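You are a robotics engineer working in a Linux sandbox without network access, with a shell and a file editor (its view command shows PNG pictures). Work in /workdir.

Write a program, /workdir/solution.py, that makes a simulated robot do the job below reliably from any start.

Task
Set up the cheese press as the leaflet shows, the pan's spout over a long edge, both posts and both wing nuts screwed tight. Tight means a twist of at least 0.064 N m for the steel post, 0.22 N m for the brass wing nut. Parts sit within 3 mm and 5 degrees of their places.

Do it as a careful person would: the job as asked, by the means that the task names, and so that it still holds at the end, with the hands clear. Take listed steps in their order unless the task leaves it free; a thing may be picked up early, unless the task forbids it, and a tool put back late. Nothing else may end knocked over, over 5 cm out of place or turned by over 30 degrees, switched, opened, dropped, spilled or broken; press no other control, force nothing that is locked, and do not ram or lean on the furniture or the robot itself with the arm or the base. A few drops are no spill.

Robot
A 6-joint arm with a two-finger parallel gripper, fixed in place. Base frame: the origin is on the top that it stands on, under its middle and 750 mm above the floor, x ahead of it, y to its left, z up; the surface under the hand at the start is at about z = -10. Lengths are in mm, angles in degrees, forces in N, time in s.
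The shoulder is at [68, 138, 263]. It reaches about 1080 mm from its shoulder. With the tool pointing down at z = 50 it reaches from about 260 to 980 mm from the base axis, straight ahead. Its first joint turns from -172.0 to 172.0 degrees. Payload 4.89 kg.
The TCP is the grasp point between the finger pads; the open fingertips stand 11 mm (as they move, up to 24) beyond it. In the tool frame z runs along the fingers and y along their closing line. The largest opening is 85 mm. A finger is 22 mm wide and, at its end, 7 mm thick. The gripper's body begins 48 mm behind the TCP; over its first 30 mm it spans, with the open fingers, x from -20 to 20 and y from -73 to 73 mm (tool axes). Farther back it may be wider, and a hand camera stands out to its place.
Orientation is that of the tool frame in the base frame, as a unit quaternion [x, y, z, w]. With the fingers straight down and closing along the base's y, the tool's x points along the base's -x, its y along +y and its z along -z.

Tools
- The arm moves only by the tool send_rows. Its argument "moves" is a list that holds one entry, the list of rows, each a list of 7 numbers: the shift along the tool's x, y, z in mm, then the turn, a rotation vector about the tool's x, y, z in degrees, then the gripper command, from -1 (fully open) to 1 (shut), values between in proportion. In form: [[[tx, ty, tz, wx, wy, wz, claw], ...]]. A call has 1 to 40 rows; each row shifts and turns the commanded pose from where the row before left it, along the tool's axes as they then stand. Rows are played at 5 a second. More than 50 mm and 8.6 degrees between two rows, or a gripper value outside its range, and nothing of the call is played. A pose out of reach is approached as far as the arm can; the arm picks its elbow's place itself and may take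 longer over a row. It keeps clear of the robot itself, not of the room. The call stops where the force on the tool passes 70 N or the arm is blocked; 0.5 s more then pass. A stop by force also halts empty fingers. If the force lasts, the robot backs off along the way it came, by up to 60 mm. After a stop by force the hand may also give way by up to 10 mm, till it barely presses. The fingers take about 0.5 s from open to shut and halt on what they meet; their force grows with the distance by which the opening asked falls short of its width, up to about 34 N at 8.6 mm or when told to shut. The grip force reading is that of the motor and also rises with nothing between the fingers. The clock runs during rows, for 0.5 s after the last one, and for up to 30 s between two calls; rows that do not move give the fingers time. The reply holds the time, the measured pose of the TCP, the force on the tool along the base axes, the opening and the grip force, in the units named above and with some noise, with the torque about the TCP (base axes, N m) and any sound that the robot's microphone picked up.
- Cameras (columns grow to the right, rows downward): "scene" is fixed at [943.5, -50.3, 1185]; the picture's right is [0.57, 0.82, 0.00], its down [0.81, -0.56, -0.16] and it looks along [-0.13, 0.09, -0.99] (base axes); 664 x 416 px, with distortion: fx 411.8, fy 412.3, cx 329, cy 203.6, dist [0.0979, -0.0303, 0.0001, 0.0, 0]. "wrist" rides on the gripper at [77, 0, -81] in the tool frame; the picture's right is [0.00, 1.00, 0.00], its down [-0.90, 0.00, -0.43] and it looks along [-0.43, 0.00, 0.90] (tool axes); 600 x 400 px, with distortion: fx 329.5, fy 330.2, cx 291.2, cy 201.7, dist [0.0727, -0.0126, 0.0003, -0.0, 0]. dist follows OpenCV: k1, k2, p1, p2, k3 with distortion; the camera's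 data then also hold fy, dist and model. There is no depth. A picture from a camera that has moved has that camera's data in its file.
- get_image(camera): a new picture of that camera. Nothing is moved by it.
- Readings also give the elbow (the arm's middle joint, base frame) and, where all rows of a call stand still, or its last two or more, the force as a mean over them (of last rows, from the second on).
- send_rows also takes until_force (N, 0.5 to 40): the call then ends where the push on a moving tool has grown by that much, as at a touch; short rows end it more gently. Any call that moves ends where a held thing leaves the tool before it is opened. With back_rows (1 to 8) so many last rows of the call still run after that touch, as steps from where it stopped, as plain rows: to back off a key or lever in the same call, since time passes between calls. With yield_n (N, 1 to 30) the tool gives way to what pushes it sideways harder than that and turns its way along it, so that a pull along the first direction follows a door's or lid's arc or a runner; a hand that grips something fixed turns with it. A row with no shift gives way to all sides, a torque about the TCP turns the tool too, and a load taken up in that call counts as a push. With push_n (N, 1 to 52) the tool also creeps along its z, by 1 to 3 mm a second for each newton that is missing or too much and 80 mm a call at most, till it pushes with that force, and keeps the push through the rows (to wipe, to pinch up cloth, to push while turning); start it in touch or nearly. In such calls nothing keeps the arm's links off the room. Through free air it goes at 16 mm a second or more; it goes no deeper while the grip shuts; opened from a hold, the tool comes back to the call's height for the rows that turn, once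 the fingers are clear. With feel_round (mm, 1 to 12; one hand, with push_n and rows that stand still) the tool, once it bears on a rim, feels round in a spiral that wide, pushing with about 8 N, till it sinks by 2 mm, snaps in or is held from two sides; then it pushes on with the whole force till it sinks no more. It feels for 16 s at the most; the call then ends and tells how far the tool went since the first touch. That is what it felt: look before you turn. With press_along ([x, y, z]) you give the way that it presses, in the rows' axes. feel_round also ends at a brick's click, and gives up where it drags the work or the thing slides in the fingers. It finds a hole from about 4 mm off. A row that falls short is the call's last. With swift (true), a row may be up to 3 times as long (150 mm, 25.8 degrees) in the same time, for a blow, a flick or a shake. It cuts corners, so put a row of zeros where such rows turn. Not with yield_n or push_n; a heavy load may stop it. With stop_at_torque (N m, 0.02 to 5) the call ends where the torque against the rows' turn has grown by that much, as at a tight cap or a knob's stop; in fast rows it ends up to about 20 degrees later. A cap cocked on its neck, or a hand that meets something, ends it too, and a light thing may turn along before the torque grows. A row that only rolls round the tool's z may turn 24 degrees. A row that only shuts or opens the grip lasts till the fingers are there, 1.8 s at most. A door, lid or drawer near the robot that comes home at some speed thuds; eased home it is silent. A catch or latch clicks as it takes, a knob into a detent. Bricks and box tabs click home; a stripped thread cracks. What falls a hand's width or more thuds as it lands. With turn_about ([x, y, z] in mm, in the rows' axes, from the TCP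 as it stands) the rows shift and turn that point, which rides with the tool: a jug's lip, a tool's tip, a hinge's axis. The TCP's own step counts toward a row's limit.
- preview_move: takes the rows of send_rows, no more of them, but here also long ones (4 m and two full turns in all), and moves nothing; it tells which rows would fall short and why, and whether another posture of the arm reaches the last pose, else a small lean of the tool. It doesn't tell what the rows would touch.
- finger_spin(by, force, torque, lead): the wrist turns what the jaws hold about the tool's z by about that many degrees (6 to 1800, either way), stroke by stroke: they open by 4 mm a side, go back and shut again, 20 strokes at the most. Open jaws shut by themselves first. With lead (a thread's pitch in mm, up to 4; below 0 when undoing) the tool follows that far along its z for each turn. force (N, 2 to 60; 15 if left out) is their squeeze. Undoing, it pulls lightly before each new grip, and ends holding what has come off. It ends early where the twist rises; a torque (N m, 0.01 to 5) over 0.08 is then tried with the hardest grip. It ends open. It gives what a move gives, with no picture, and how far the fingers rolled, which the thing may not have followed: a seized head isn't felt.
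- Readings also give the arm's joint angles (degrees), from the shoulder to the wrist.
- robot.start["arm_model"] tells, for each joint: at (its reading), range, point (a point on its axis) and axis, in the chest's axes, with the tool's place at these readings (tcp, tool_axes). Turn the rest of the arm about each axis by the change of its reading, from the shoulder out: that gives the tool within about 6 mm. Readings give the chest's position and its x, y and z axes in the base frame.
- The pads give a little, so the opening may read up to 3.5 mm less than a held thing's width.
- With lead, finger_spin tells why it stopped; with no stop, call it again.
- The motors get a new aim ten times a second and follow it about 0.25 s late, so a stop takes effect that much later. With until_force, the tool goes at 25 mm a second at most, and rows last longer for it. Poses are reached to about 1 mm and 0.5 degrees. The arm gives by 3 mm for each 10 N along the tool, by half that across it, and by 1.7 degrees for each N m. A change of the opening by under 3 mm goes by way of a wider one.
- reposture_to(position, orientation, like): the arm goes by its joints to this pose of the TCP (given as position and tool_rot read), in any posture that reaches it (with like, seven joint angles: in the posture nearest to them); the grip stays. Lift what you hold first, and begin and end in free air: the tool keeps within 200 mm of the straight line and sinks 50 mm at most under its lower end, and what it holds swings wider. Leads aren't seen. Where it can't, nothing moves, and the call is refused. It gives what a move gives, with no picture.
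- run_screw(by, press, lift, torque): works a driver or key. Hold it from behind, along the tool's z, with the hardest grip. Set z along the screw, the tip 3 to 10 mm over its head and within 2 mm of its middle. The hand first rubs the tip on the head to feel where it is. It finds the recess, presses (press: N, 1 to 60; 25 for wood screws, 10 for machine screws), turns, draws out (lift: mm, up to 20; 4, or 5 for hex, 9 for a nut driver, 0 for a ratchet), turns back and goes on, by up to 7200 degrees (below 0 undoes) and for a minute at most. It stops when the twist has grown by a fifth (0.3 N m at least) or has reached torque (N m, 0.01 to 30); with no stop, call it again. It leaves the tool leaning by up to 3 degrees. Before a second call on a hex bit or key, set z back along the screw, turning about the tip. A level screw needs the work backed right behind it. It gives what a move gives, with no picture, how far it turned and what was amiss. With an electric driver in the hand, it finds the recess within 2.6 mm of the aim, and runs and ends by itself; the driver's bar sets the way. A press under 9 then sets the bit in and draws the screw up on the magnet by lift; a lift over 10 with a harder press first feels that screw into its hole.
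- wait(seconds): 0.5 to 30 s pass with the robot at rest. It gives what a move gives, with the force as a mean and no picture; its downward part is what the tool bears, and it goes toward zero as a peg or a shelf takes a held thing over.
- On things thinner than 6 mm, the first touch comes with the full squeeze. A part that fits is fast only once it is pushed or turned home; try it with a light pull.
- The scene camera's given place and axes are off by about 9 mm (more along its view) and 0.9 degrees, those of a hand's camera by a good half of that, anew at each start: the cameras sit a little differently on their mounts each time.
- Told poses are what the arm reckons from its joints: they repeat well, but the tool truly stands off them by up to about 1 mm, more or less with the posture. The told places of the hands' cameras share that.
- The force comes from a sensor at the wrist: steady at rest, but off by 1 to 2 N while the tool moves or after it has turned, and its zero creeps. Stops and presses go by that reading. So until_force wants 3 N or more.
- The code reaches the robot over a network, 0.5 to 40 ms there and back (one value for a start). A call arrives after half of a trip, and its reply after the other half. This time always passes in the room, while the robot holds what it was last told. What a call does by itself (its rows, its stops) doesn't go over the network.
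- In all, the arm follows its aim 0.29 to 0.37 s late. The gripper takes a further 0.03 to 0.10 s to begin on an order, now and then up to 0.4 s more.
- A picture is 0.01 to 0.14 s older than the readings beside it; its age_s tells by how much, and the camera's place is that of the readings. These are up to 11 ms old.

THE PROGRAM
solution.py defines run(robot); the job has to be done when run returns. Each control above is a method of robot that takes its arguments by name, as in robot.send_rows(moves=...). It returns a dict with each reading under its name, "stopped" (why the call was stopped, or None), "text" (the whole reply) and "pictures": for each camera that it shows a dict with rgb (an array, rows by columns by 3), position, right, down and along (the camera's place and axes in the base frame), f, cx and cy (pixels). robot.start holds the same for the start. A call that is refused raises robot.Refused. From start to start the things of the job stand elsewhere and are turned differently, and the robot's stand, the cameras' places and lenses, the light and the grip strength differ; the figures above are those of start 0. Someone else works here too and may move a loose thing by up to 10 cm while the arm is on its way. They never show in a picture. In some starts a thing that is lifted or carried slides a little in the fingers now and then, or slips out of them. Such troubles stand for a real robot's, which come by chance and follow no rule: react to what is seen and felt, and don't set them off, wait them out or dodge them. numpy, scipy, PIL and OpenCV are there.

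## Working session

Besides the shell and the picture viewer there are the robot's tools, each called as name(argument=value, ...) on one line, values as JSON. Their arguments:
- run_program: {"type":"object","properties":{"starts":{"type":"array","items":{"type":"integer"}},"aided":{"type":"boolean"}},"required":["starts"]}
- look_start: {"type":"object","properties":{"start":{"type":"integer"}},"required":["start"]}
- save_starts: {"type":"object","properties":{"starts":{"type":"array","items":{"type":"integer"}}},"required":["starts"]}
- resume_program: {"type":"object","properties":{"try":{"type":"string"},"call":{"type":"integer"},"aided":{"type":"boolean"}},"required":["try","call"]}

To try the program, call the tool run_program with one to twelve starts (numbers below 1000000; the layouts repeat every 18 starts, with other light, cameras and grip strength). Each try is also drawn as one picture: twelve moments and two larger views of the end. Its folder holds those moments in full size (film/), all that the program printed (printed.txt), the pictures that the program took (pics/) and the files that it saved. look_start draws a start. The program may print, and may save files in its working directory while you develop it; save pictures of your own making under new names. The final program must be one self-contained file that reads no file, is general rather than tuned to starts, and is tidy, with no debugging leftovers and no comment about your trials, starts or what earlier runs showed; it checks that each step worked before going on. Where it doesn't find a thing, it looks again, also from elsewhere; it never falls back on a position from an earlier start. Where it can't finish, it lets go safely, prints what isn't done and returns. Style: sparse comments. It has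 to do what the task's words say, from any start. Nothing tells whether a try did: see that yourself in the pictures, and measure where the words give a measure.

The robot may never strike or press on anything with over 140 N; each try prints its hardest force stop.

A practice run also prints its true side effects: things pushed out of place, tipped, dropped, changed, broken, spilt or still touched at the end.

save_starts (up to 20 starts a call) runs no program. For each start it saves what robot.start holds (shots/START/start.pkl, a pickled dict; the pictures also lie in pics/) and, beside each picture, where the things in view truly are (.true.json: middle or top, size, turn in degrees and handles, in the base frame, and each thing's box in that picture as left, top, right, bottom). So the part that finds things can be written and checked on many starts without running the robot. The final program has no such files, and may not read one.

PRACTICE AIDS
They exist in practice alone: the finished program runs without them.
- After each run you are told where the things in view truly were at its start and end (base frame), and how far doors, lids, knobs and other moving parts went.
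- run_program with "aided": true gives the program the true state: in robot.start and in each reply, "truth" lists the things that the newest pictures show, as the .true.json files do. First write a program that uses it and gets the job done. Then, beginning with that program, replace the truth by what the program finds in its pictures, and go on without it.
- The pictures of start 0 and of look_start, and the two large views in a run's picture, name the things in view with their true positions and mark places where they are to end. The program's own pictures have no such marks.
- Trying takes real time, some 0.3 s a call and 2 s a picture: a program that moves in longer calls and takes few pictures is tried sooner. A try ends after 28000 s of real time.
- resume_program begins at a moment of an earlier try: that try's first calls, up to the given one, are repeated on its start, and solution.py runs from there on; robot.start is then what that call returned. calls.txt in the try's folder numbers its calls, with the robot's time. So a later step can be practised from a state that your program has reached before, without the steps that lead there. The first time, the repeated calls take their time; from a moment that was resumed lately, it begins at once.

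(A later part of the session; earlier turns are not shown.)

```bash
cd /workdir && wc -l src/*.py && cat build.sh && cat lg.sh
```

```text
  336 src/a_shapes.py
  294 src/b_vision.py
   86 src/c_arm.py
  161 src/d_hand.py
  399 src/e_bench.py
  498 src/f_job.py
 1774 total
#!/bin/bash
# usage: build.sh [dev tail]
cd /workdir; cat src/*.py > m.py; cp m.py solution.py; for f in "$@"; do cat dev/$f.py >> solution.py; done; python3 -c "import solution"
#!/bin/bash
# lg.sh run from to  : log lines between calls
awk -v a=$2 -v b=$3 '/^[0-9]/{n=$1} n>=a && n<=b' runs/$1/log.txt | sed -E 's/ cpu [0-9]+//; s/<install//; s/<<lambda>//; s/stopped=stopped in row ([0-9]+): /STOP r\1 /; s/; the commanded.*//; s/until_force/uf/' | cut -c1-${4:-170}
```

```bash
cd /workdir && cat src/f_job.py
```

```text
# ---------------------------------------------------------------- the job

Grip = namedtuple('Grip', 'cost hold part')
HOVER, NUT_SEAT, NUT_PITCH, POST_PITCH = 55.0, 165.5, 1.5, 1.25
POST_TWIST, NUT_TWIST, POST_THREAD = 0.12, 0.31, 1490.0
PECKS = [(0.0, 0.0)] + [(r * cos(a), r * sin(a)) for r, step in ((1.4, 60), (2.7, 30), (4, 20)) for a in range(0, 360, step)]


class Job(Bench):
    def __init__(self, robot):
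        super().__init__(robot)
        self.fitted, self.misses = {}, []
        self.studs = {side: np.array([side * POST_SPAN, 0.0]) for side in (-1, 1)}
        self.rib_heading = self.origin = self.leaflet_home = None
        self.tight = False

    # -- planning

    def seat(self, kind, side):
        left, right = self.studs[-1], self.studs[1]
        if side:
            spot = shift(*self.studs[side])
        elif kind in BARS:
            spot = shift(*(left + right) / 2) @ turn(Z * atan(*(right - left)[::-1]))
        elif kind in ('mold', 'follower', 'pusher'):
            below = self.fitted[list(PARTS)[list(PARTS).index(kind) - 1], 0]
            spot = shift(*0.5 * apply(inverse(self.bed.pose), below.middle)[:2])
        else:
            spot = np.eye(4)
        return self.bed.pose @ spot @ shift(z=BED_TOP + PARTS[kind].seat)

    def strain(self, tools, cloud, gape=None):
        """How awkward the poses are for the arm; infinite if it cannot take them freely."""
        gap = 30.0
        for tool in tools:
            gap = min(gap, self.kinematics.clearance(tool, PALM, cloud, self.table + BOARD))
            if gape and gap > 8:
                beside = cloud[cloud[:, 2] > lowest(tool, finger_boxes(gape)) + 0.5]
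                gap = min(gap, self.kinematics.clearance(tool, finger_boxes(gape), beside, self.table) + 7.5)
            if gap <= (8 if gape else 5):
                return np.inf
        postures = [self.kinematics.posture(tool) for tool in tools]
        return max(0, (24 if gape else 12) - gap) + max(0, 32 - min(p.bend for p in postures)) / 2 + abs(postures[0].roll) / 60

    def best_spin(self, kind, side, held, cloud):
        """The turn about its axis in which a held part goes in most easily, and the strain of that."""
        part, options = PARTS[kind], []
        for spin in (0, 180) if kind in ('pan', *BARS) else range(0, 360, 30):
            tool = self.seat(kind, side) @ turn(Z * spin) @ inverse(held)
            strain = self.strain([tool, nudged(tool, Z * (part.mouth - part.seat + 25))], cloud)
            options.append((strain + 4 * abs(tool[:3, 0] @ self.bed.pose[:3, 0]), spin))
        return min(options)

    def rated(self, thing, grip, cloud):
        tool = thing.pose @ grip.hold
        tried = sum((tool[:3, 1] @ miss[:3, 1]) ** 4 for miss in self.misses if apart(tool, miss) < 25)
        strain = self.strain([tool, tool @ shift(z=-HOVER), nudged(tool, Z * 30)], cloud, grip.part.gape)
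        return grip._replace(cost=grip.cost + strain + 30 * tried)

    def top_grips(self, thing, cloud):
        part = thing.part
        # On its rib a thin part leaves the fingertips room below it; after a miss they try without that.
        raised = (part.low < 0 and abs(thing.bottom - self.table - part.rests[0]) < 2
                  and not sum(apart(thing.pose, miss) < 50 for miss in self.misses) % 2)
        low = part.low if raised else max(part.low, 1.0)
        floor = thing.bottom + min(low, 1) - 0.7
        spins = (0, -14, 14, -63, 63, -117, 117) if thing.kind == 'pan' else range(0, 360, part.period or 15)
        if thing.kind == 'washer' and raised:
            spins = [self.rib_heading - heading(thing.pose) + a + b for a in (0, 180) for b in (-22, -11, 0, 11, 22)]
        for pitch in range(-42, 64 if thing.astray else 43, 7):
            holds = [turn(Z * spin) @ pinch(part.grip, flip, pitch, part.width, part.grip[2] - low)
                     for spin, flip in product(spins, (0, 180) if part.grip[1] else (0,))]
            options = [self.rated(thing, Grip(abs(pitch) / 3 + 3 * bool(pitch) + narrower, hold, part._replace(gape=part.gape - narrower)), cloud)
                       for hold in holds if lowest(thing.pose @ hold, finger_boxes(part.width)) > floor
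                       for narrower in (0, 8)[:1 + thing.astray]]
            yield from sorted(options, key=lambda grip: grip.cost)[:1]

    def side_grips(self, thing, cloud):
        """Grips from above that are slanting or sideways ones once the part is upright again."""
        floor = thing.bottom + 0.8
        for index, (spot, width, across) in enumerate(FLANKS.get(thing.kind, ())):
            if across is None and not thing.lying:
                continue
            part = thing.part._replace(grip=spot, width=width, gape=width + 11)
            line = unit(np.cross(Z, thing.pose[:3, 2]) if across is None else thing.pose[:3, :3] @ across)
            slope = atan(line[2], norm(line[:2]))
            frame = shift(*apply(thing.pose, spot)) @ turn(Z * atan(-line[0], line[1])) @ turn(X * (slope - np.clip(slope, -11, 11)))
            for pitch, flip in product(range(-63, 64, 7), (0, 180)):
                options = []
                for aside, depth in product((0, -4.5, 4.5, -8, 8), (10, 6.5, 3.5)):
                    tool = frame @ downward(flip, pitch) @ shift(aside, 0, depth - fingertip(width))
                    hold, low = inverse(thing.pose) @ tool, lowest(tool, finger_boxes(width))
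                    cost = (abs(pitch) ** 2 + lean(hold) ** 2) / 300 + 100 / min(depth, 11 - abs(aside)) + 4 * index
                    if low > floor:
                        options.append(Grip(cost + 8 * (low < self.table + BOARD), hold, part))
                yield from sorted((self.rated(thing, grip, cloud) for grip in options), key=lambda grip: grip.cost)[:1]

    def grips(self, thing, cloud):
        """The best ways to take the part for each lean of the hand; a hold is the tool's pose in the part's frame."""
        found = [*([] if thing.lying else self.top_grips(thing, cloud)), *(self.side_grips(thing, cloud) if thing.astray else [])]
        return [grip for grip in found if grip.cost < np.inf]

    def options(self, thing, side):
        """The grips, costed up to the seat; one in which the part cannot be fitted still serves to move it."""
        cloud = self.cloud(thing)
        return [grip._replace(cost=grip.cost + min(self.best_spin(thing.kind, side, inverse(grip.hold), cloud)[0], 500))
                for grip in self.grips(thing, cloud)]

    def choose(self, kind, side):
        options = [(thing, grip) for thing in self.loose(kind) for grip in self.options(thing, side)]
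        if not options:
            self.forget(self.loose(kind)[-1])
            raise Trouble('there is no way to grip it')
        return min(options, key=lambda option: option[1].cost)

    def better_place(self, side):
        """Where to lay the load down so that it can be taken in a better way."""
        was, places = Thing(self.load.kind, self.origin), []
        before_bed = apply(self.bed.pose, 140 * Y) - [*was.middle[:2], was.bottom]
        for way, yaw in product((before_bed, 0 * X), range(0, 360, 45)):
            thing = Thing(was.kind, shift(*was.middle + way) @ turn(Z * yaw) @ shift(*-was.middle) @ was.pose, astray=True)
            cost = self.strain([thing.pose @ inverse(self.held)], self.cloud(), self.load.part.gape)
            if cost < np.inf and not self.hemmed_in(thing.pose):
                places += [(cost + grip.cost, thing.pose) for grip in self.options(thing, side)]
        return min(places, key=lambda place: place[0], default=(0, self.origin))[1]

    def hemmed_in(self, pose):
        """How far the things close around the load, at that pose, rise above its underside."""
        body, cloud = apply(pose, self.load.shape.bounds.skin(5)), self.cloud()
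        near = KDTree(body[:, :2]).query(cloud[:, :2])[0] < 12
        return np.max(cloud[near, 2] - body[:, 2].min(), initial=0)

    # -- the leaflet's stand

    def free_place_for_leaflet(self):
        """The nearest place at which the stand leaves the arm room to reach every part."""
        def beads(links):
            return np.array([[*(p + t * (q - p)), r] for p, q, r in links for t in np.linspace(0, 1, 14)])
        choices = [[self.kinematics.posture(t.pose @ grip.hold) for grip in grips if grip.cost < min(g.cost for g in grips) + 8]
                   for t in self.things if t.part for grips in [self.grips(t, self.cloud(t, self.leaflet))] if grips]
        lookouts = [self.kinematics.posture(shift(*apply(self.bed.pose, [x, 0, 340])) @ downward(0)) for x in (-380, 380)]
        azimuths = [posture.azimuth for posture in [postures[0] for postures in choices] + lookouts if posture]
        reaches = [[beads(posture.links) for posture in postures] for postures in choices]
        reaches += [[beads([self.kinematics.shoulder(a) for a in np.arange(min(azimuths) - 10, max(azimuths) + 5, 3)])]]
        options = []
        for x, y, yaw in product(range(-40, 41, 10), range(-40, 41, 10), range(-24, 25, 4)):
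            if np.hypot(x, y) < 43:
                pose = nudged(self.leaflet.pose, [x, y, 0], Z * yaw)
                card, back = self.leaflet.shape.solids[0], inverse(pose)
                gap = min(max((card.distance(apply(back, b[:, :3])) - b[:, 3]).min() for b in ways) for ways in reaches)
                bother = np.hypot(x, y) / 10 + abs(yaw) / 5 + 15 * any((x, y, yaw))
                options.append((max(0, 30 - gap) + bother, pose))
        return min(options, key=lambda option: option[0])[1]

    def move_leaflet(self, goal):
        arm, leaflet = self.arm, self.leaflet
        arm.grip(85)
        views = [self.look(apply(leaflet.pose, [0, 0, 150]), 480, [heading(leaflet.pose) + yaw], 10) for yaw in (30, 90)]
        found = self.slabs(views[-1], 'leaflet', heading(leaflet.pose) + np.arange(-30, 31, 3), leaflet.middle, 120)
        best = best_of(fit(views, leaflet.shape, nudged(pose, Z * (self.table - pose[2, 3])), spread=(9, 9, 0, 0, 0, 3))
                       for pose in [leaflet.pose] + [s.pose for s in found[:3]])
        if best.score < 0.45:
            raise Trouble('the leaflet is not where it was')
        leaflet.pose = best.pose
        holds = [CARD @ shift(y=306 + fingertip(3) - 30) @ turn(X * 90) @ turn(Z * flip) for flip in (0, 180)]
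        hold = min(holds, key=lambda h: self.strain([leaflet.pose @ h, goal @ h], self.cloud(leaflet)))
        arm.grip(50)
        self.go(leaflet.pose @ hold @ shift(z=-HOVER))
        try:
            if arm.probe(leaflet.pose @ hold, 6, 5):
                raise Trouble('the fingers met the leaflet')
            if not arm.take(3):
                raise Trouble('the fingers missed the leaflet')
            arm.follow([nudged(arm.tool, Z * 9), nudged(goal @ hold, Z * 9)], 5, 2.5)
            leaflet.pose = goal
            arm.probe(goal @ hold, 5)
        finally:
            arm.grip(50)
            arm.follow([arm.tool @ shift(z=-HOVER)], 15)

    def make_room(self):
        goal = self.free_place_for_leaflet()
        if not np.allclose(goal, self.leaflet.pose):
            home = self.leaflet.pose
            with suppress(Lost):
                self.retry('moving the leaflet aside', lambda: self.move_leaflet(goal), 2)
                self.leaflet_home = home

    # -- taking and fitting a part

    def pick(self, kind, side):
        arm = self.arm
        thing, (_, hold, part) = self.choose(kind, side)
        arm.grip(part.gape)
        yaw, views = self.kinematics.unwound(thing.pose @ hold)[5], []
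        if not thing.astray:
            views.append(self.look(thing.middle, 170 + 1.3 * thing.shape.radius, [yaw - 90, yaw + 90], -5))
            self.pinpoint(thing, views)
        self.go(thing.pose @ hold @ shift(z=-HOVER))
        self.pinpoint(thing, views + [arm.wrist_view()])
        tool = thing.pose @ hold
        met = arm.probe(tool @ shift(z=-6), 7, 5) or (arm.probe(tool, 7, 3) and apart(arm.tool, tool) > 2)
        off = shift(*(inverse(arm.tool) @ tool)[:3, 3] * [1, 0, 1]) @ turn(Y * rotation_between(arm.tool, tool))
        if met or not arm.take(part.width):
            self.misses.append(tool)
            self.forget(thing)
            raise Trouble('the fingers met something' if met else 'the fingers did not close on it')
        self.load, self.held, thing.part = thing, off @ inverse(hold), part
        # A post that came off its peg can be set down again only on the flat bed.
        self.origin = self.bed.pose @ shift(z=BED_TOP) if kind == 'post' and not thing.astray else thing.pose
        self.lift()

    def lift(self):
        tool = self.arm.tool
        rise = max(30, self.hemmed_in(tool @ self.held) + 20)
        if self.arm.probe(self.arm.raised(tool, tool[2, 3] + rise, 0) if rise > 30 else nudged(tool, Z * rise), 20, 5):
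            raise Trouble('it is stuck')

    def height_over(self, seat):
        return (self.arm.tool @ self.held - seat)[2, 3]

    def lower(self, seat, height, force, step):
        """Shifts the load toward a height over its seat; tells whether it met something."""
        tool = self.arm.tool
        return self.arm.probe(nudged(tool, (seat - tool @ self.held)[:3, 3] + Z * height), force, step)

    def enter(self, seat):
        """From over its mouth, brings the load down to the seat; tells whether it got there."""
        part = self.load.part
        depth = part.mouth - part.seat
        # A push on one end would tip the bars, so springs and washers are let go just short of them.
        end = max(1.0, 1.5 - part.low) if self.load.kind in ('spring', 'washer') else -7.0
        for gap in (7, 4.5, 2):
            if self.height_over(seat) > depth + gap + 1 and self.lower(seat, depth + gap, 4, 2):
                return False
        met = self.lower(seat, max(end, depth - 6), 3, 1)
        for force in (4, 6, 9):
            left = self.height_over(seat)
            if left > depth - 3 or left < (2 if met else end + 1):
                break
            if left > 16:
                self.lower(seat, max(end, 0) + 5, force, 4)
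            met = self.lower(seat, end, force, 1)
        return (met or end > 0) and self.height_over(seat) < min(max(end, 0) + 4, depth - 3)

    def place(self, side):
        arm, kind, part = self.arm, self.load.kind, self.load.part
        depth = part.mouth - part.seat
        strain, spin = self.best_spin(kind, side, self.held, self.cloud())
        if strain == np.inf:
            self.origin = self.better_place(side)
            raise Trouble('it has to be taken in another way')

        def over(gap):
            return nudged(self.seat(kind, side) @ turn(Z * spin) @ inverse(self.held), Z * (depth + gap))

        def sight(trust):
            view = arm.wrist_view()
            self.track_load(view, trust)
            return self.track_bed([view])
        for _ in range(3):
            self.go(over(30))
            if not sight(0.06):
                break
        for count in (1, 7, 19, 37):
            arm.probe(over(10), 5, 5)
            heights = []
            for x, y in PECKS[:count]:
                seat = self.seat(kind, side) @ shift(x, y)
                if self.enter(seat):
                    return
                heights.append(self.height_over(seat))
                arm.follow([nudged(arm.tool, Z * (max(depth - heights[-1], 0) + 4))], 5)
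            if min(heights) > depth + 2:
                self.held = inverse(arm.tool) @ nudged(arm.tool @ self.held, Z * (depth - min(heights)))
            arm.follow([over(18)], 6, hold=1)
            sight(0.01)
        raise Trouble('it would not go in')

    def release(self):
        self.things.remove(self.load)
        self.things.append(Thing(self.load.kind, upright(self.arm.tool @ self.held)))
        width, self.load = self.load.part.width, None
        self.arm.grip(width + 10)
        return self.things[-1]

    def withdraw(self):
        """Straight up, until the fingers are above what stands between them."""
        tool = self.arm.tool
        near = [p[2] for p in self.cloud() if abs(p[0] - tool[0, 3]) < 40 and abs(p[1] - tool[1, 3]) < 40]
        level = max([self.ceiling, *near]) + 50
        if level > tool[2, 3] + 1:
            self.arm.follow([self.arm.raised(tool, level, 0)], 15)

    def sits(self, thing, side, sunk=0.0):
        seat = self.seat(thing.kind, side) @ shift(z=-sunk)
        askew = abs(wrap(heading(thing.pose) - heading(seat), 180)) if thing.kind in ('pan', *BARS) else 0
        return apart(thing.pose, seat, 2) < 2.8 and abs((thing.pose - seat)[2, 3]) < 3.5 and max(askew, tilt(thing.pose)) < 4

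    def inspect(self, thing, side, sunk=0.0):
        """Tells from pictures from two sides whether the part sits in its place, screwed down by sunk."""
        across = heading(self.bed.pose) - 90
        self.withdraw()
        self.arm.grip(85)
        views = [self.look(thing.middle, 190 + 1.2 * thing.shape.radius, [across + yaw], -5) for yaw in (-40, 40)]
        self.track_bed(views)
        start = shift(*self.seat(thing.kind, side)[:3, 3] - Z * sunk) @ turn(Z * heading(thing.pose))
        seen = fit(views, thing.shape, start, self.neighbours(thing), (2, 2, 2, 0, 0, 3 * bool(thing.part.period)))
        good = seen.score > 0.6 * thing.part.clear and self.sits(Thing(thing.kind, seen.pose), side, sunk)
        if good and thing.kind == 'pan':
            good = abs(spout_bearing(views, seen.pose) or 0) < 10
        if good:
            thing.pose = nudged(seen.pose, Z * (start - seen.pose)[2, 3])
        return good

    def install(self, kind, side):
        self.find_missing()
        landed = [thing for thing in self.loose(kind) if self.sits(thing, side, 2.5 * (kind == 'post'))]
        if not landed:
            self.pick(kind, side)
            self.place(side)
        thing = landed[0] if landed else self.release()
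        try:
            if kind == 'post':
                self.screw_post(thing, side)
                if self.inspect(thing, side, thing.part.seat):
                    self.studs[side] = apply(inverse(self.bed.pose), thing.middle)[:2]
            elif not landed and not self.inspect(thing, side):
                raise Trouble('it does not sit in its place')
        except Trouble:
            self.forget(thing)
            raise
        thing.fitted, self.fitted[kind, side] = True, thing

    # -- screwing

    def wrench_foot(self, post):
        """Twists the post by its thick foot, on which the fingers slip less; tells whether it is tight."""
        arm, cloud = self.arm, self.cloud()
        tools = [shift(*post.pose[:3, 3] + Z * 21) @ downward(yaw, -38) @ shift(z=12 - fingertip(20)) for yaw in range(0, 360, 15)]
        tool = min(tools, key=lambda t: self.strain([t, nudged(t, 0 * Z, Z * -36), nudged(t, Z * 200)], cloud, 40))
        arm.grip(40)
        self.withdraw()
        self.go(nudged(tool, Z * 200))
        if arm.probe(tool, 7, 5):
            raise Trouble('the fingers met something')
        arm.settle(tool)
        return arm.holds_twist(POST_TWIST, post.pose[:3, 3])

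    def screw_post(self, post, side):
        arm, angle = self.arm, POST_THREAD
        for _ in range(3):
            post.pose = self.seat('post', side) @ shift(z=-post.part.seat)
            axis = apply(post.pose, Z * (post.part.low + 3 + fingertip(post.part.width)))
            tool = shift(*axis) @ downward(self.kinematics.unwound(arm.tool)[5])
            if apart(arm.tool, tool) > 50 or lean(arm.tool) > 50:
                self.withdraw()
                arm.grip(30)
                self.go(nudged(tool, Z * HOVER))
            arm.follow([tool], 5, 3)
            arm.settle(tool)
            while angle > 5:
                arm.roll(-angle - 50, 23)
                if not arm.take(post.part.width):
                    raise Trouble('the fingers did not close on it')
                angle -= arm.roll(angle, 20, POST_PITCH)
                arm.grip(22)
            if self.wrench_foot(post):
                return
            angle = 600
        raise Trouble('it did not screw tight')

    def aim_wings(self, nut, view):
        """Reads the nut's heading from a picture, since the fingers slip on its hub till they meet the wings."""
        best = best_of(fit([view], nut.shape, nut.pose @ turn(Z * spin), self.neighbours(nut), (1, 1, 1, 0, 0, 5))
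                       for spin in range(-90, 90, 10))
        if best.score > 0.3:
            nut.pose = shift(*nut.pose[:3, 3]) @ turn(Z * heading(best.pose))

    def screw_nut(self, side, angle=None):
        """Turns a wing nut on by the angle, or else until it is tight."""
        arm, nut = self.arm, self.fitted['nut', side]

        def on_hub(flip):
            axis = self.seat('nut', side)[:2, 3]
            return shift(*axis, nut.pose[2, 3] + 2.5 + fingertip(nut.part.width)) @ downward(heading(nut.pose) + flip)

        def wound_back():
            return min((on_hub(0), on_hub(180)), key=lambda tool: abs(self.kinematics.posture(tool).roll + 75))
        arm.grip(58)
        self.go(nudged(wound_back(), Z * 45))
        view = arm.wrist_view()
        self.track_bed([view])
        self.aim_wings(nut, view)
        self.go(nudged(wound_back(), Z * 40))
        if arm.probe(wound_back(), 7, 5):
            raise Trouble('the fingers met something')
        arm.settle(wound_back())
        done = False
        while not done:
            arm.roll(self.kinematics.posture(wound_back()).roll - self.kinematics.posture(arm.tool).roll, 23)
            if apart(arm.tool, wound_back()) > 1.3:
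                arm.settle(wound_back())
            height = nut.pose[2, 3] - self.table - BED_TOP - NUT_SEAT
            idle = arm.idle_twist() if angle is None else 0.0
            # With a light squeeze the wings can spread the fingers, which softens the stop.
            arm.grip(nut.part.width - 2.5)
            if abs(arm.opening - nut.part.width) > 1.4:
                raise Trouble('the fingers did not close on the nut')
            if height < -4:
                raise Trouble('the nut does not come tight')
            if angle is None:
                turned, done = arm.turn_until(NUT_TWIST, idle, 180, NUT_PITCH)
            else:
                turned = arm.roll(min(angle, 180), 22.5 if height > 2.5 else 8, NUT_PITCH, stop_at_torque=0.2)
                angle -= turned
                done = angle < 10 or bool(arm.reply['stopped'])
            nut.pose = nudged(nut.pose, -Z * NUT_PITCH * turned / 360, -Z * turned)
            arm.grip(58)
            self.aim_wings(nut, arm.wrist_view())
        self.withdraw()

    def tighten_nuts(self):
        """Both nuts are run down before either is tightened, so that the bars stay level."""
        for side in (-1, 1):
            height = self.fitted['nut', side].pose[2, 3] - self.table - BED_TOP - NUT_SEAT
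            if height > 0.6:
                self.screw_nut(side, (height - 0.3) / NUT_PITCH * 360)
        for side in (1, -1, 1):
            self.screw_nut(side)
        if not all(self.inspect(self.fitted['nut', side], side, PARTS['nut'].seat - NUT_SEAT) for side in (1, -1)):
            raise Trouble('a nut is not down on its washer')
        self.tight = True

    # -- the whole

    def put_back(self):
        """Sets the load down where it came from or, failing that, on what is under it."""
        with suppress(Trouble):
            self.lift()
            self.go(nudged(self.origin @ inverse(self.held), Z * (self.hemmed_in(self.origin) + 30)))
        if self.arm.held_width:
            self.arm.probe(nudged(self.arm.tool, Z * (self.table - self.arm.tool[2, 3])), 4, 2)

    def let_go(self):
        """Leaves the hand empty and clear of things."""
        if self.load:
            if self.arm.held_width:
                with suppress(Trouble):
                    self.put_back()
            self.forget(self.release())
        self.arm.grip(min(85, max(self.arm.width, self.arm.opening + 10 * (self.arm.opening > self.arm.width + 1))))
        self.withdraw()

    def retry(self, name, step, tries):
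        for _ in range(tries):
            try:
                return step()
            except Trouble as trouble:
                print(f'{name}: {trouble}')
            with suppress(Trouble):
                self.let_go()
                self.track_bed([self.look(self.bed.middle, 450)])
        raise Lost(f'{name} failed')

    def assemble(self):
        self.arm.follow([self.arm.raised(self.arm.tool, max(self.arm.tool[2, 3], 340), 0)], hold=1)
        calibrate_roughly([self.arm.wrist_view()])
        self.measure_bed()
        self.survey()
        self.rib_heading = heading([*self.loose('bar'), *self.loose('yoke'), self.bed][0].pose)
        if self.leaflet:
            self.make_room()
        for kind, part in PARTS.items():
            for side in part.sides:
                self.retry(f'fitting the {kind}', lambda: self.install(kind, side), 8)
        self.retry('tightening the nuts', self.tighten_nuts, 3)
        if self.leaflet_home is not None:
            self.retry('putting the leaflet back', lambda: self.move_leaflet(self.leaflet_home), 2)
        self.arm.grip(85)
        self.look(self.bed.middle, 480)

    def undone(self):
        parts = [kind for kind, part in PARTS.items() for side in part.sides if (kind, side) not in self.fitted]
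        return parts + ['tightening the nuts'] * (not self.tight)


def run(robot):
    job = Job(robot)
    try:
        job.assemble()
    except (Trouble, Lost, robot.Refused) as trouble:
        print(f'Stopped: {trouble}')
        with suppress(Trouble, robot.Refused):
            job.let_go()
    print('Not done: ' + ', '.join(job.undone()) if job.undone() else 'The press is set up and tight.')
```

```bash
cd /workdir && cat src/c_arm.py src/d_hand.py
```

```text
# ---------------------------------------------------------------- reach and clearance

Posture = namedtuple('Posture', 'azimuth bend roll links')
ROLL_RANGE = 170.0


class Kinematics:
    """The arm in its elbow-up posture, with its links as capsules."""

    def __init__(self, start):
        model = start['arm_model']
        points = np.array(model['point']) + start['chest position']
        side = np.array(model['axis'][1])
        flat = points - np.outer(points @ side, side)
        self.origin = points[0]
        self.offsets = (points[[1, 4, 5]] - points[0]) @ side
        self.upper, self.fore = norm(flat[3] - flat[1]), norm(flat[4] - flat[3])
        self.wrist = abs((points[6] - points[5]) @ model['axis'][5])
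        self.hand = (np.add(model['tcp'], start['chest position']) - points[5]) @ model['axis'][6]

    def shoulder(self, azimuth):
        return self.origin, self.origin + (self.offsets[0] + 20) * np.array([-sin(azimuth), cos(azimuth), 0]), 60

    def posture(self, tool):
        knuckle = tool[:3, 3] - self.hand * tool[:3, 2] - self.origin
        radial = knuckle[:2] @ knuckle[:2] - self.offsets[2] ** 2
        if radial < 200 ** 2:
            return None
        azimuth = atan(knuckle[1], knuckle[0]) - atan(self.offsets[2], np.sqrt(radial))
        out, side = np.array([[cos(azimuth), sin(azimuth), 0], [-sin(azimuth), cos(azimuth), 0]])
        if abs(side @ tool[:3, 2]) > sin(65):
            return None
        wrist = knuckle - self.offsets[2] * side - self.wrist * unit(Z * (out @ tool[:3, 2]) - out * tool[2, 2])
        fold = (wrist @ wrist - self.upper ** 2 - self.fore ** 2) / (2 * self.upper * self.fore)
        if not cos(160) < fold < cos(12):
            return None
        bend = np.degrees(np.arccos(fold))
        rise = atan(wrist[2], wrist @ out) + atan(self.fore * sin(bend), self.upper + self.fore * cos(bend))
        elbow = self.upper * (out * cos(rise) + Z * sin(rise))
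        a, b, c = np.outer(self.offsets, side)
        links = [(a, elbow + a, 50), (elbow + 25 * side, elbow + a + 10 * side, 55),
                 (elbow + b, wrist + b, 38), (wrist - 15 * side, wrist + c, 40), (wrist + c, knuckle, 42),
                 (knuckle - 20 * tool[:3, 2], knuckle + 90 * tool[:3, 2], 40)]
        roll = atan(side @ tool[:3, 0], side @ tool[:3, 1])
        links = [(p + self.origin, q + self.origin, r) for p, q, r in links]
        return Posture(azimuth, bend, roll, [(*self.shoulder(azimuth)[:2], 55)] + links)

    def clearance(self, tool, boxes, cloud, floor):
        """The least gap that arm and hand leave to the cloud; far below zero if out of reach."""
        posture = self.posture(tool)
        if posture is None or abs(posture.roll) > ROLL_RANGE:
            return -999.0
        gap = lowest(tool, PALM) - floor
        if not len(cloud):
            return gap
        top = cloud[:, 2].max()
        for p, q, radius in posture.links:
            low = min(p[2], q[2]) - radius
            gap = min(gap, low - floor)
            if low - 40 < top:
                near = cloud[cloud[:, 2] > low - 40] - p
                along = (near @ (q - p) / ((q - p) @ (q - p))).clip(0, 1)
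                gap = min(gap, norm(near - along[:, None] * (q - p)).min() - radius)
        local = (cloud - tool[:3, 3]) @ tool[:3, :3]
        corners = np.vstack([box.corners for box in boxes])
        local = local[((local > corners.min(0) - 30) & (local < corners.max(0) + 30)).all(1)]
        return min([gap, 30.0] + [box.distance(local).min() for box in boxes if len(local)])

    def unwound(self, tool):
        """The tool's lean as a rotation vector, and its yaw as the last joint has to wind it."""
        bow = swing(-Z, tool[:3, 2])
        yaw = heading(turn(-bow) @ tool) + 180
        posture = self.posture(tool)
        about = posture.azimuth - posture.roll if posture else 0.0
        return np.array([*tool[:3, 3], *bow[:2], about + wrap(yaw - about)])

    def between(self, start, end, step, angle, ease=False):
        a, b = self.unwound(start), self.unwound(end)
        count = int(np.ceil(max(norm(b[:3] - a[:3]) / step, (norm(b[3:5] - a[3:5]) + abs(b[5] - a[5])) / angle, 0.1)))
        pace = np.ones(count)
        if ease and count > 1:
            pace = np.array([0.3, 0.7, *pace[2:], 0.7, 0.3])
        states = a + np.cumsum(pace)[:, None] / pace.sum() * (b - a)
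        return [shift(*s[:3]) @ turn([s[3], s[4], 0]) @ downward(s[5]) for s in states]


# ---------------------------------------------------------------- motion

class Arm:
    def __init__(self, robot):
        self.robot, self.reply = robot, robot.start
        self.kinematics = Kinematics(robot.start)
        self.camera = Camera(MOUNT)
        self.width = 85.0
        self.held_width = None

    @property
    def tool(self):
        pose = shift(*self.reply['position'])
        pose[:3, :3] = Rotation.from_quat(self.reply['tool_rot']).as_matrix()
        return pose

    @property
    def opening(self):
        return self.reply['opening']

    def call(self, control, **arguments):
        self.reply = getattr(self.robot, control)(**arguments)
        return self.reply

    def play(self, poses, hold=0, **options):
        """Runs through the poses; tells whether the run was cut short."""
        claw = float(np.clip(1 - 2 * self.width / 85, -1, 1))
        rows = [[*map(float, (inverse(a) @ b)[:3, 3]), *map(float, rotation_between(a, b)), claw]
                for a, b in zip([self.tool, *poses], poses)] + [[0.0] * 6 + [claw]] * hold
        for first in range(0, len(rows), 40):
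            self.call('send_rows', moves=[rows[first:first + 40]], **options)
            cut = bool(self.reply['stopped']) or 'out of reach' in self.reply['text']
            if self.held_width and self.opening < 0.4 * self.held_width:
                self.held_width = None
                raise Trouble('it left the fingers')
            if cut:
                return True
        return False

    def follow(self, waypoints, step=40.0, angle=8.0, hold=0):
        poses = []
        for a, b in zip([self.tool, *waypoints], waypoints):
            poses += self.kinematics.between(a, b, step, angle, ease=True)
        if self.play(poses, hold):
            raise Trouble(f"the arm was held up: {self.reply['stopped'] or 'out of reach'}")

    def settle(self, goal):
        for _ in range(2):
            if apart(self.tool, goal, 2) > 0.35 or apart(self.tool, goal) > 1 or norm(rotation_between(self.tool, goal)) > 0.5:
                self.probe(goal, 8, 4)

    def probe(self, goal, force, step=1.0):
        """Moves toward the goal until the tool meets something; tells whether it did."""
        return self.play(self.kinematics.between(self.tool, goal, step, 3), until_force=force)

    def grip(self, width):
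        self.held_width = None
        if width != self.width or abs(self.opening - width) > 3:
            self.width = width
            self.play([], 1)

    def take(self, width):
        """Shuts the fingers; tells whether they hold something of about that width."""
        self.grip(0)
        if abs(self.opening - width) < min(3, 0.6 * width):
            self.held_width = width
        return bool(self.held_width)

    def twist(self, axis=None):
        """The torque that resists a clockwise turn about an upright axis, by default that through the TCP.

        The sensor reads true only after a short guarded move.
        """
        replies = [self.call('wait', seconds=0.5) for _ in range(2)]
        lever = np.zeros(3) if axis is None else (self.tool[:3, 3] - axis) / 1000
        return np.mean([reply['torque'][2] + np.cross(lever, reply['contact_force'])[2] for reply in replies])

    def idle_twist(self, axis=None):
        self.roll(0.5, 1, stop_at_torque=1)
        return self.twist(axis)

    def roll(self, angle, step, lead=0.0, **options):
        """Turns about the tool's axis, within the last joint's range; tells how far."""
        before = self.reply['joint angles'][-1]
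        angle = np.clip(before + angle, 2 - ROLL_RANGE, ROLL_RANGE - 2) - before
        parts = np.linspace(0, angle, int(abs(angle) / step) + 2)[1:]
        self.play([self.tool @ shift(z=lead * part / 360) @ turn(Z * part) for part in parts], **options)
        return self.reply['joint angles'][-1] - before

    def turn_until(self, torque, idle, limit, lead):
        """Screws what is held until it resists with the torque; tells how far it turned and whether it does."""
        turned, twist = 0.0, 0.0
        for count in range(40):
            if twist >= torque or turned > limit - 3 or self.reply['joint angles'][-1] > ROLL_RANGE - 5:
                break
            if count % 5 == 0 and twist < 0.5 * torque:
                turned += self.roll(limit - turned, 3, lead, stop_at_torque=0.7 * torque)
                twist = self.twist() - idle
            turned += self.roll(0.2 + 2.5 * max(torque - twist, 0), 3, lead, stop_at_torque=1)
            twist = self.twist() - idle
        return turned, twist >= torque

    def holds_twist(self, torque, axis):
        """Grips the upright rod between the fingers and tells whether it withstands the torque."""
        gape, idle, twist = self.width, self.idle_twist(axis), 0.0
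        self.grip(0)
        start = self.tool
        for angle in np.cumsum(np.linspace(0.8, 3, 16)):
            pushed = self.probe(shift(*axis) @ turn(Z * -angle) @ shift(*-axis) @ start, 10, 4)
            twist = self.twist(axis) - idle
            if twist >= torque or pushed:
                break
        self.grip(gape)
        return twist >= torque

    def wrist_view(self):
        picture = self.robot.get_image(camera='wrist')['pictures']['wrist']
        tool = told_pose(picture) @ inverse(MOUNT)
        tool[:3, 3] = self.reply['position']
        return View(picture, tool, self.camera, finger_boxes(self.opening))

    def scene_view(self):
        picture = self.robot.get_image(camera='scene')['pictures']['scene']
        return View(picture, told_pose(picture), Camera(np.eye(4)))

    def raised(self, pose, z, pull):
        """The pose at another height, drawn in toward the base by pull or as far as reach needs."""
        inward = unit((self.kinematics.origin - pose[:3, 3]) * [1, 1, 0])
        for extra in range(0, 300, 10):
            out = nudged(pose, inward * (pull + extra) + Z * (z - pose[2, 3]))
            posture = self.kinematics.posture(out)
            if posture and posture.bend > 18:
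                return out
        return nudged(pose, Z * (z - pose[2, 3]))

    def route(self, goal, boxes, cloud, floor, margin=14.0):
        """Waypoints up, across and down to the goal, as low as leaves the margin; None if there are none."""
        start = self.tool

        def gap(pose):
            return self.kinematics.clearance(pose, boxes, cloud, floor)

        ends = [(end, min(gap(end), margin) - 1) for end in (start, goal)]

        def clear(a, b):
            poses = self.kinematics.between(a, b, 14, 7)
            return all(gap(pose) >= min(margin, *(max(least, -8) + 0.05 * apart(pose, end, 2) for end, least in ends))
                       for pose in poses[::4] + poses[2::4] + poses[1::2])

        level = max(start[2, 3], goal[2, 3])
        if apart(start, goal, 2) > 90:
            level = max(level, *(floor + 85 + end[2, 3] - lowest(end, boxes) for end in (start, goal)))
        elif clear(start, goal):
            return [goal]
        for rise, pull in sorted(product((0, 25, 50, 80, 120, 170, 230), (0, 70, 150)), key=sum):
            a, b = (self.raised(end, level + rise, pull * (norm(end[:2, 3]) > 600)) for end in (start, goal))
            if clear(a, b) and clear(start, a) and clear(b, goal):
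                return [p for p, end in ((a, start), (b, goal)) if apart(p, end) > 2] + [goal]
        return None
```

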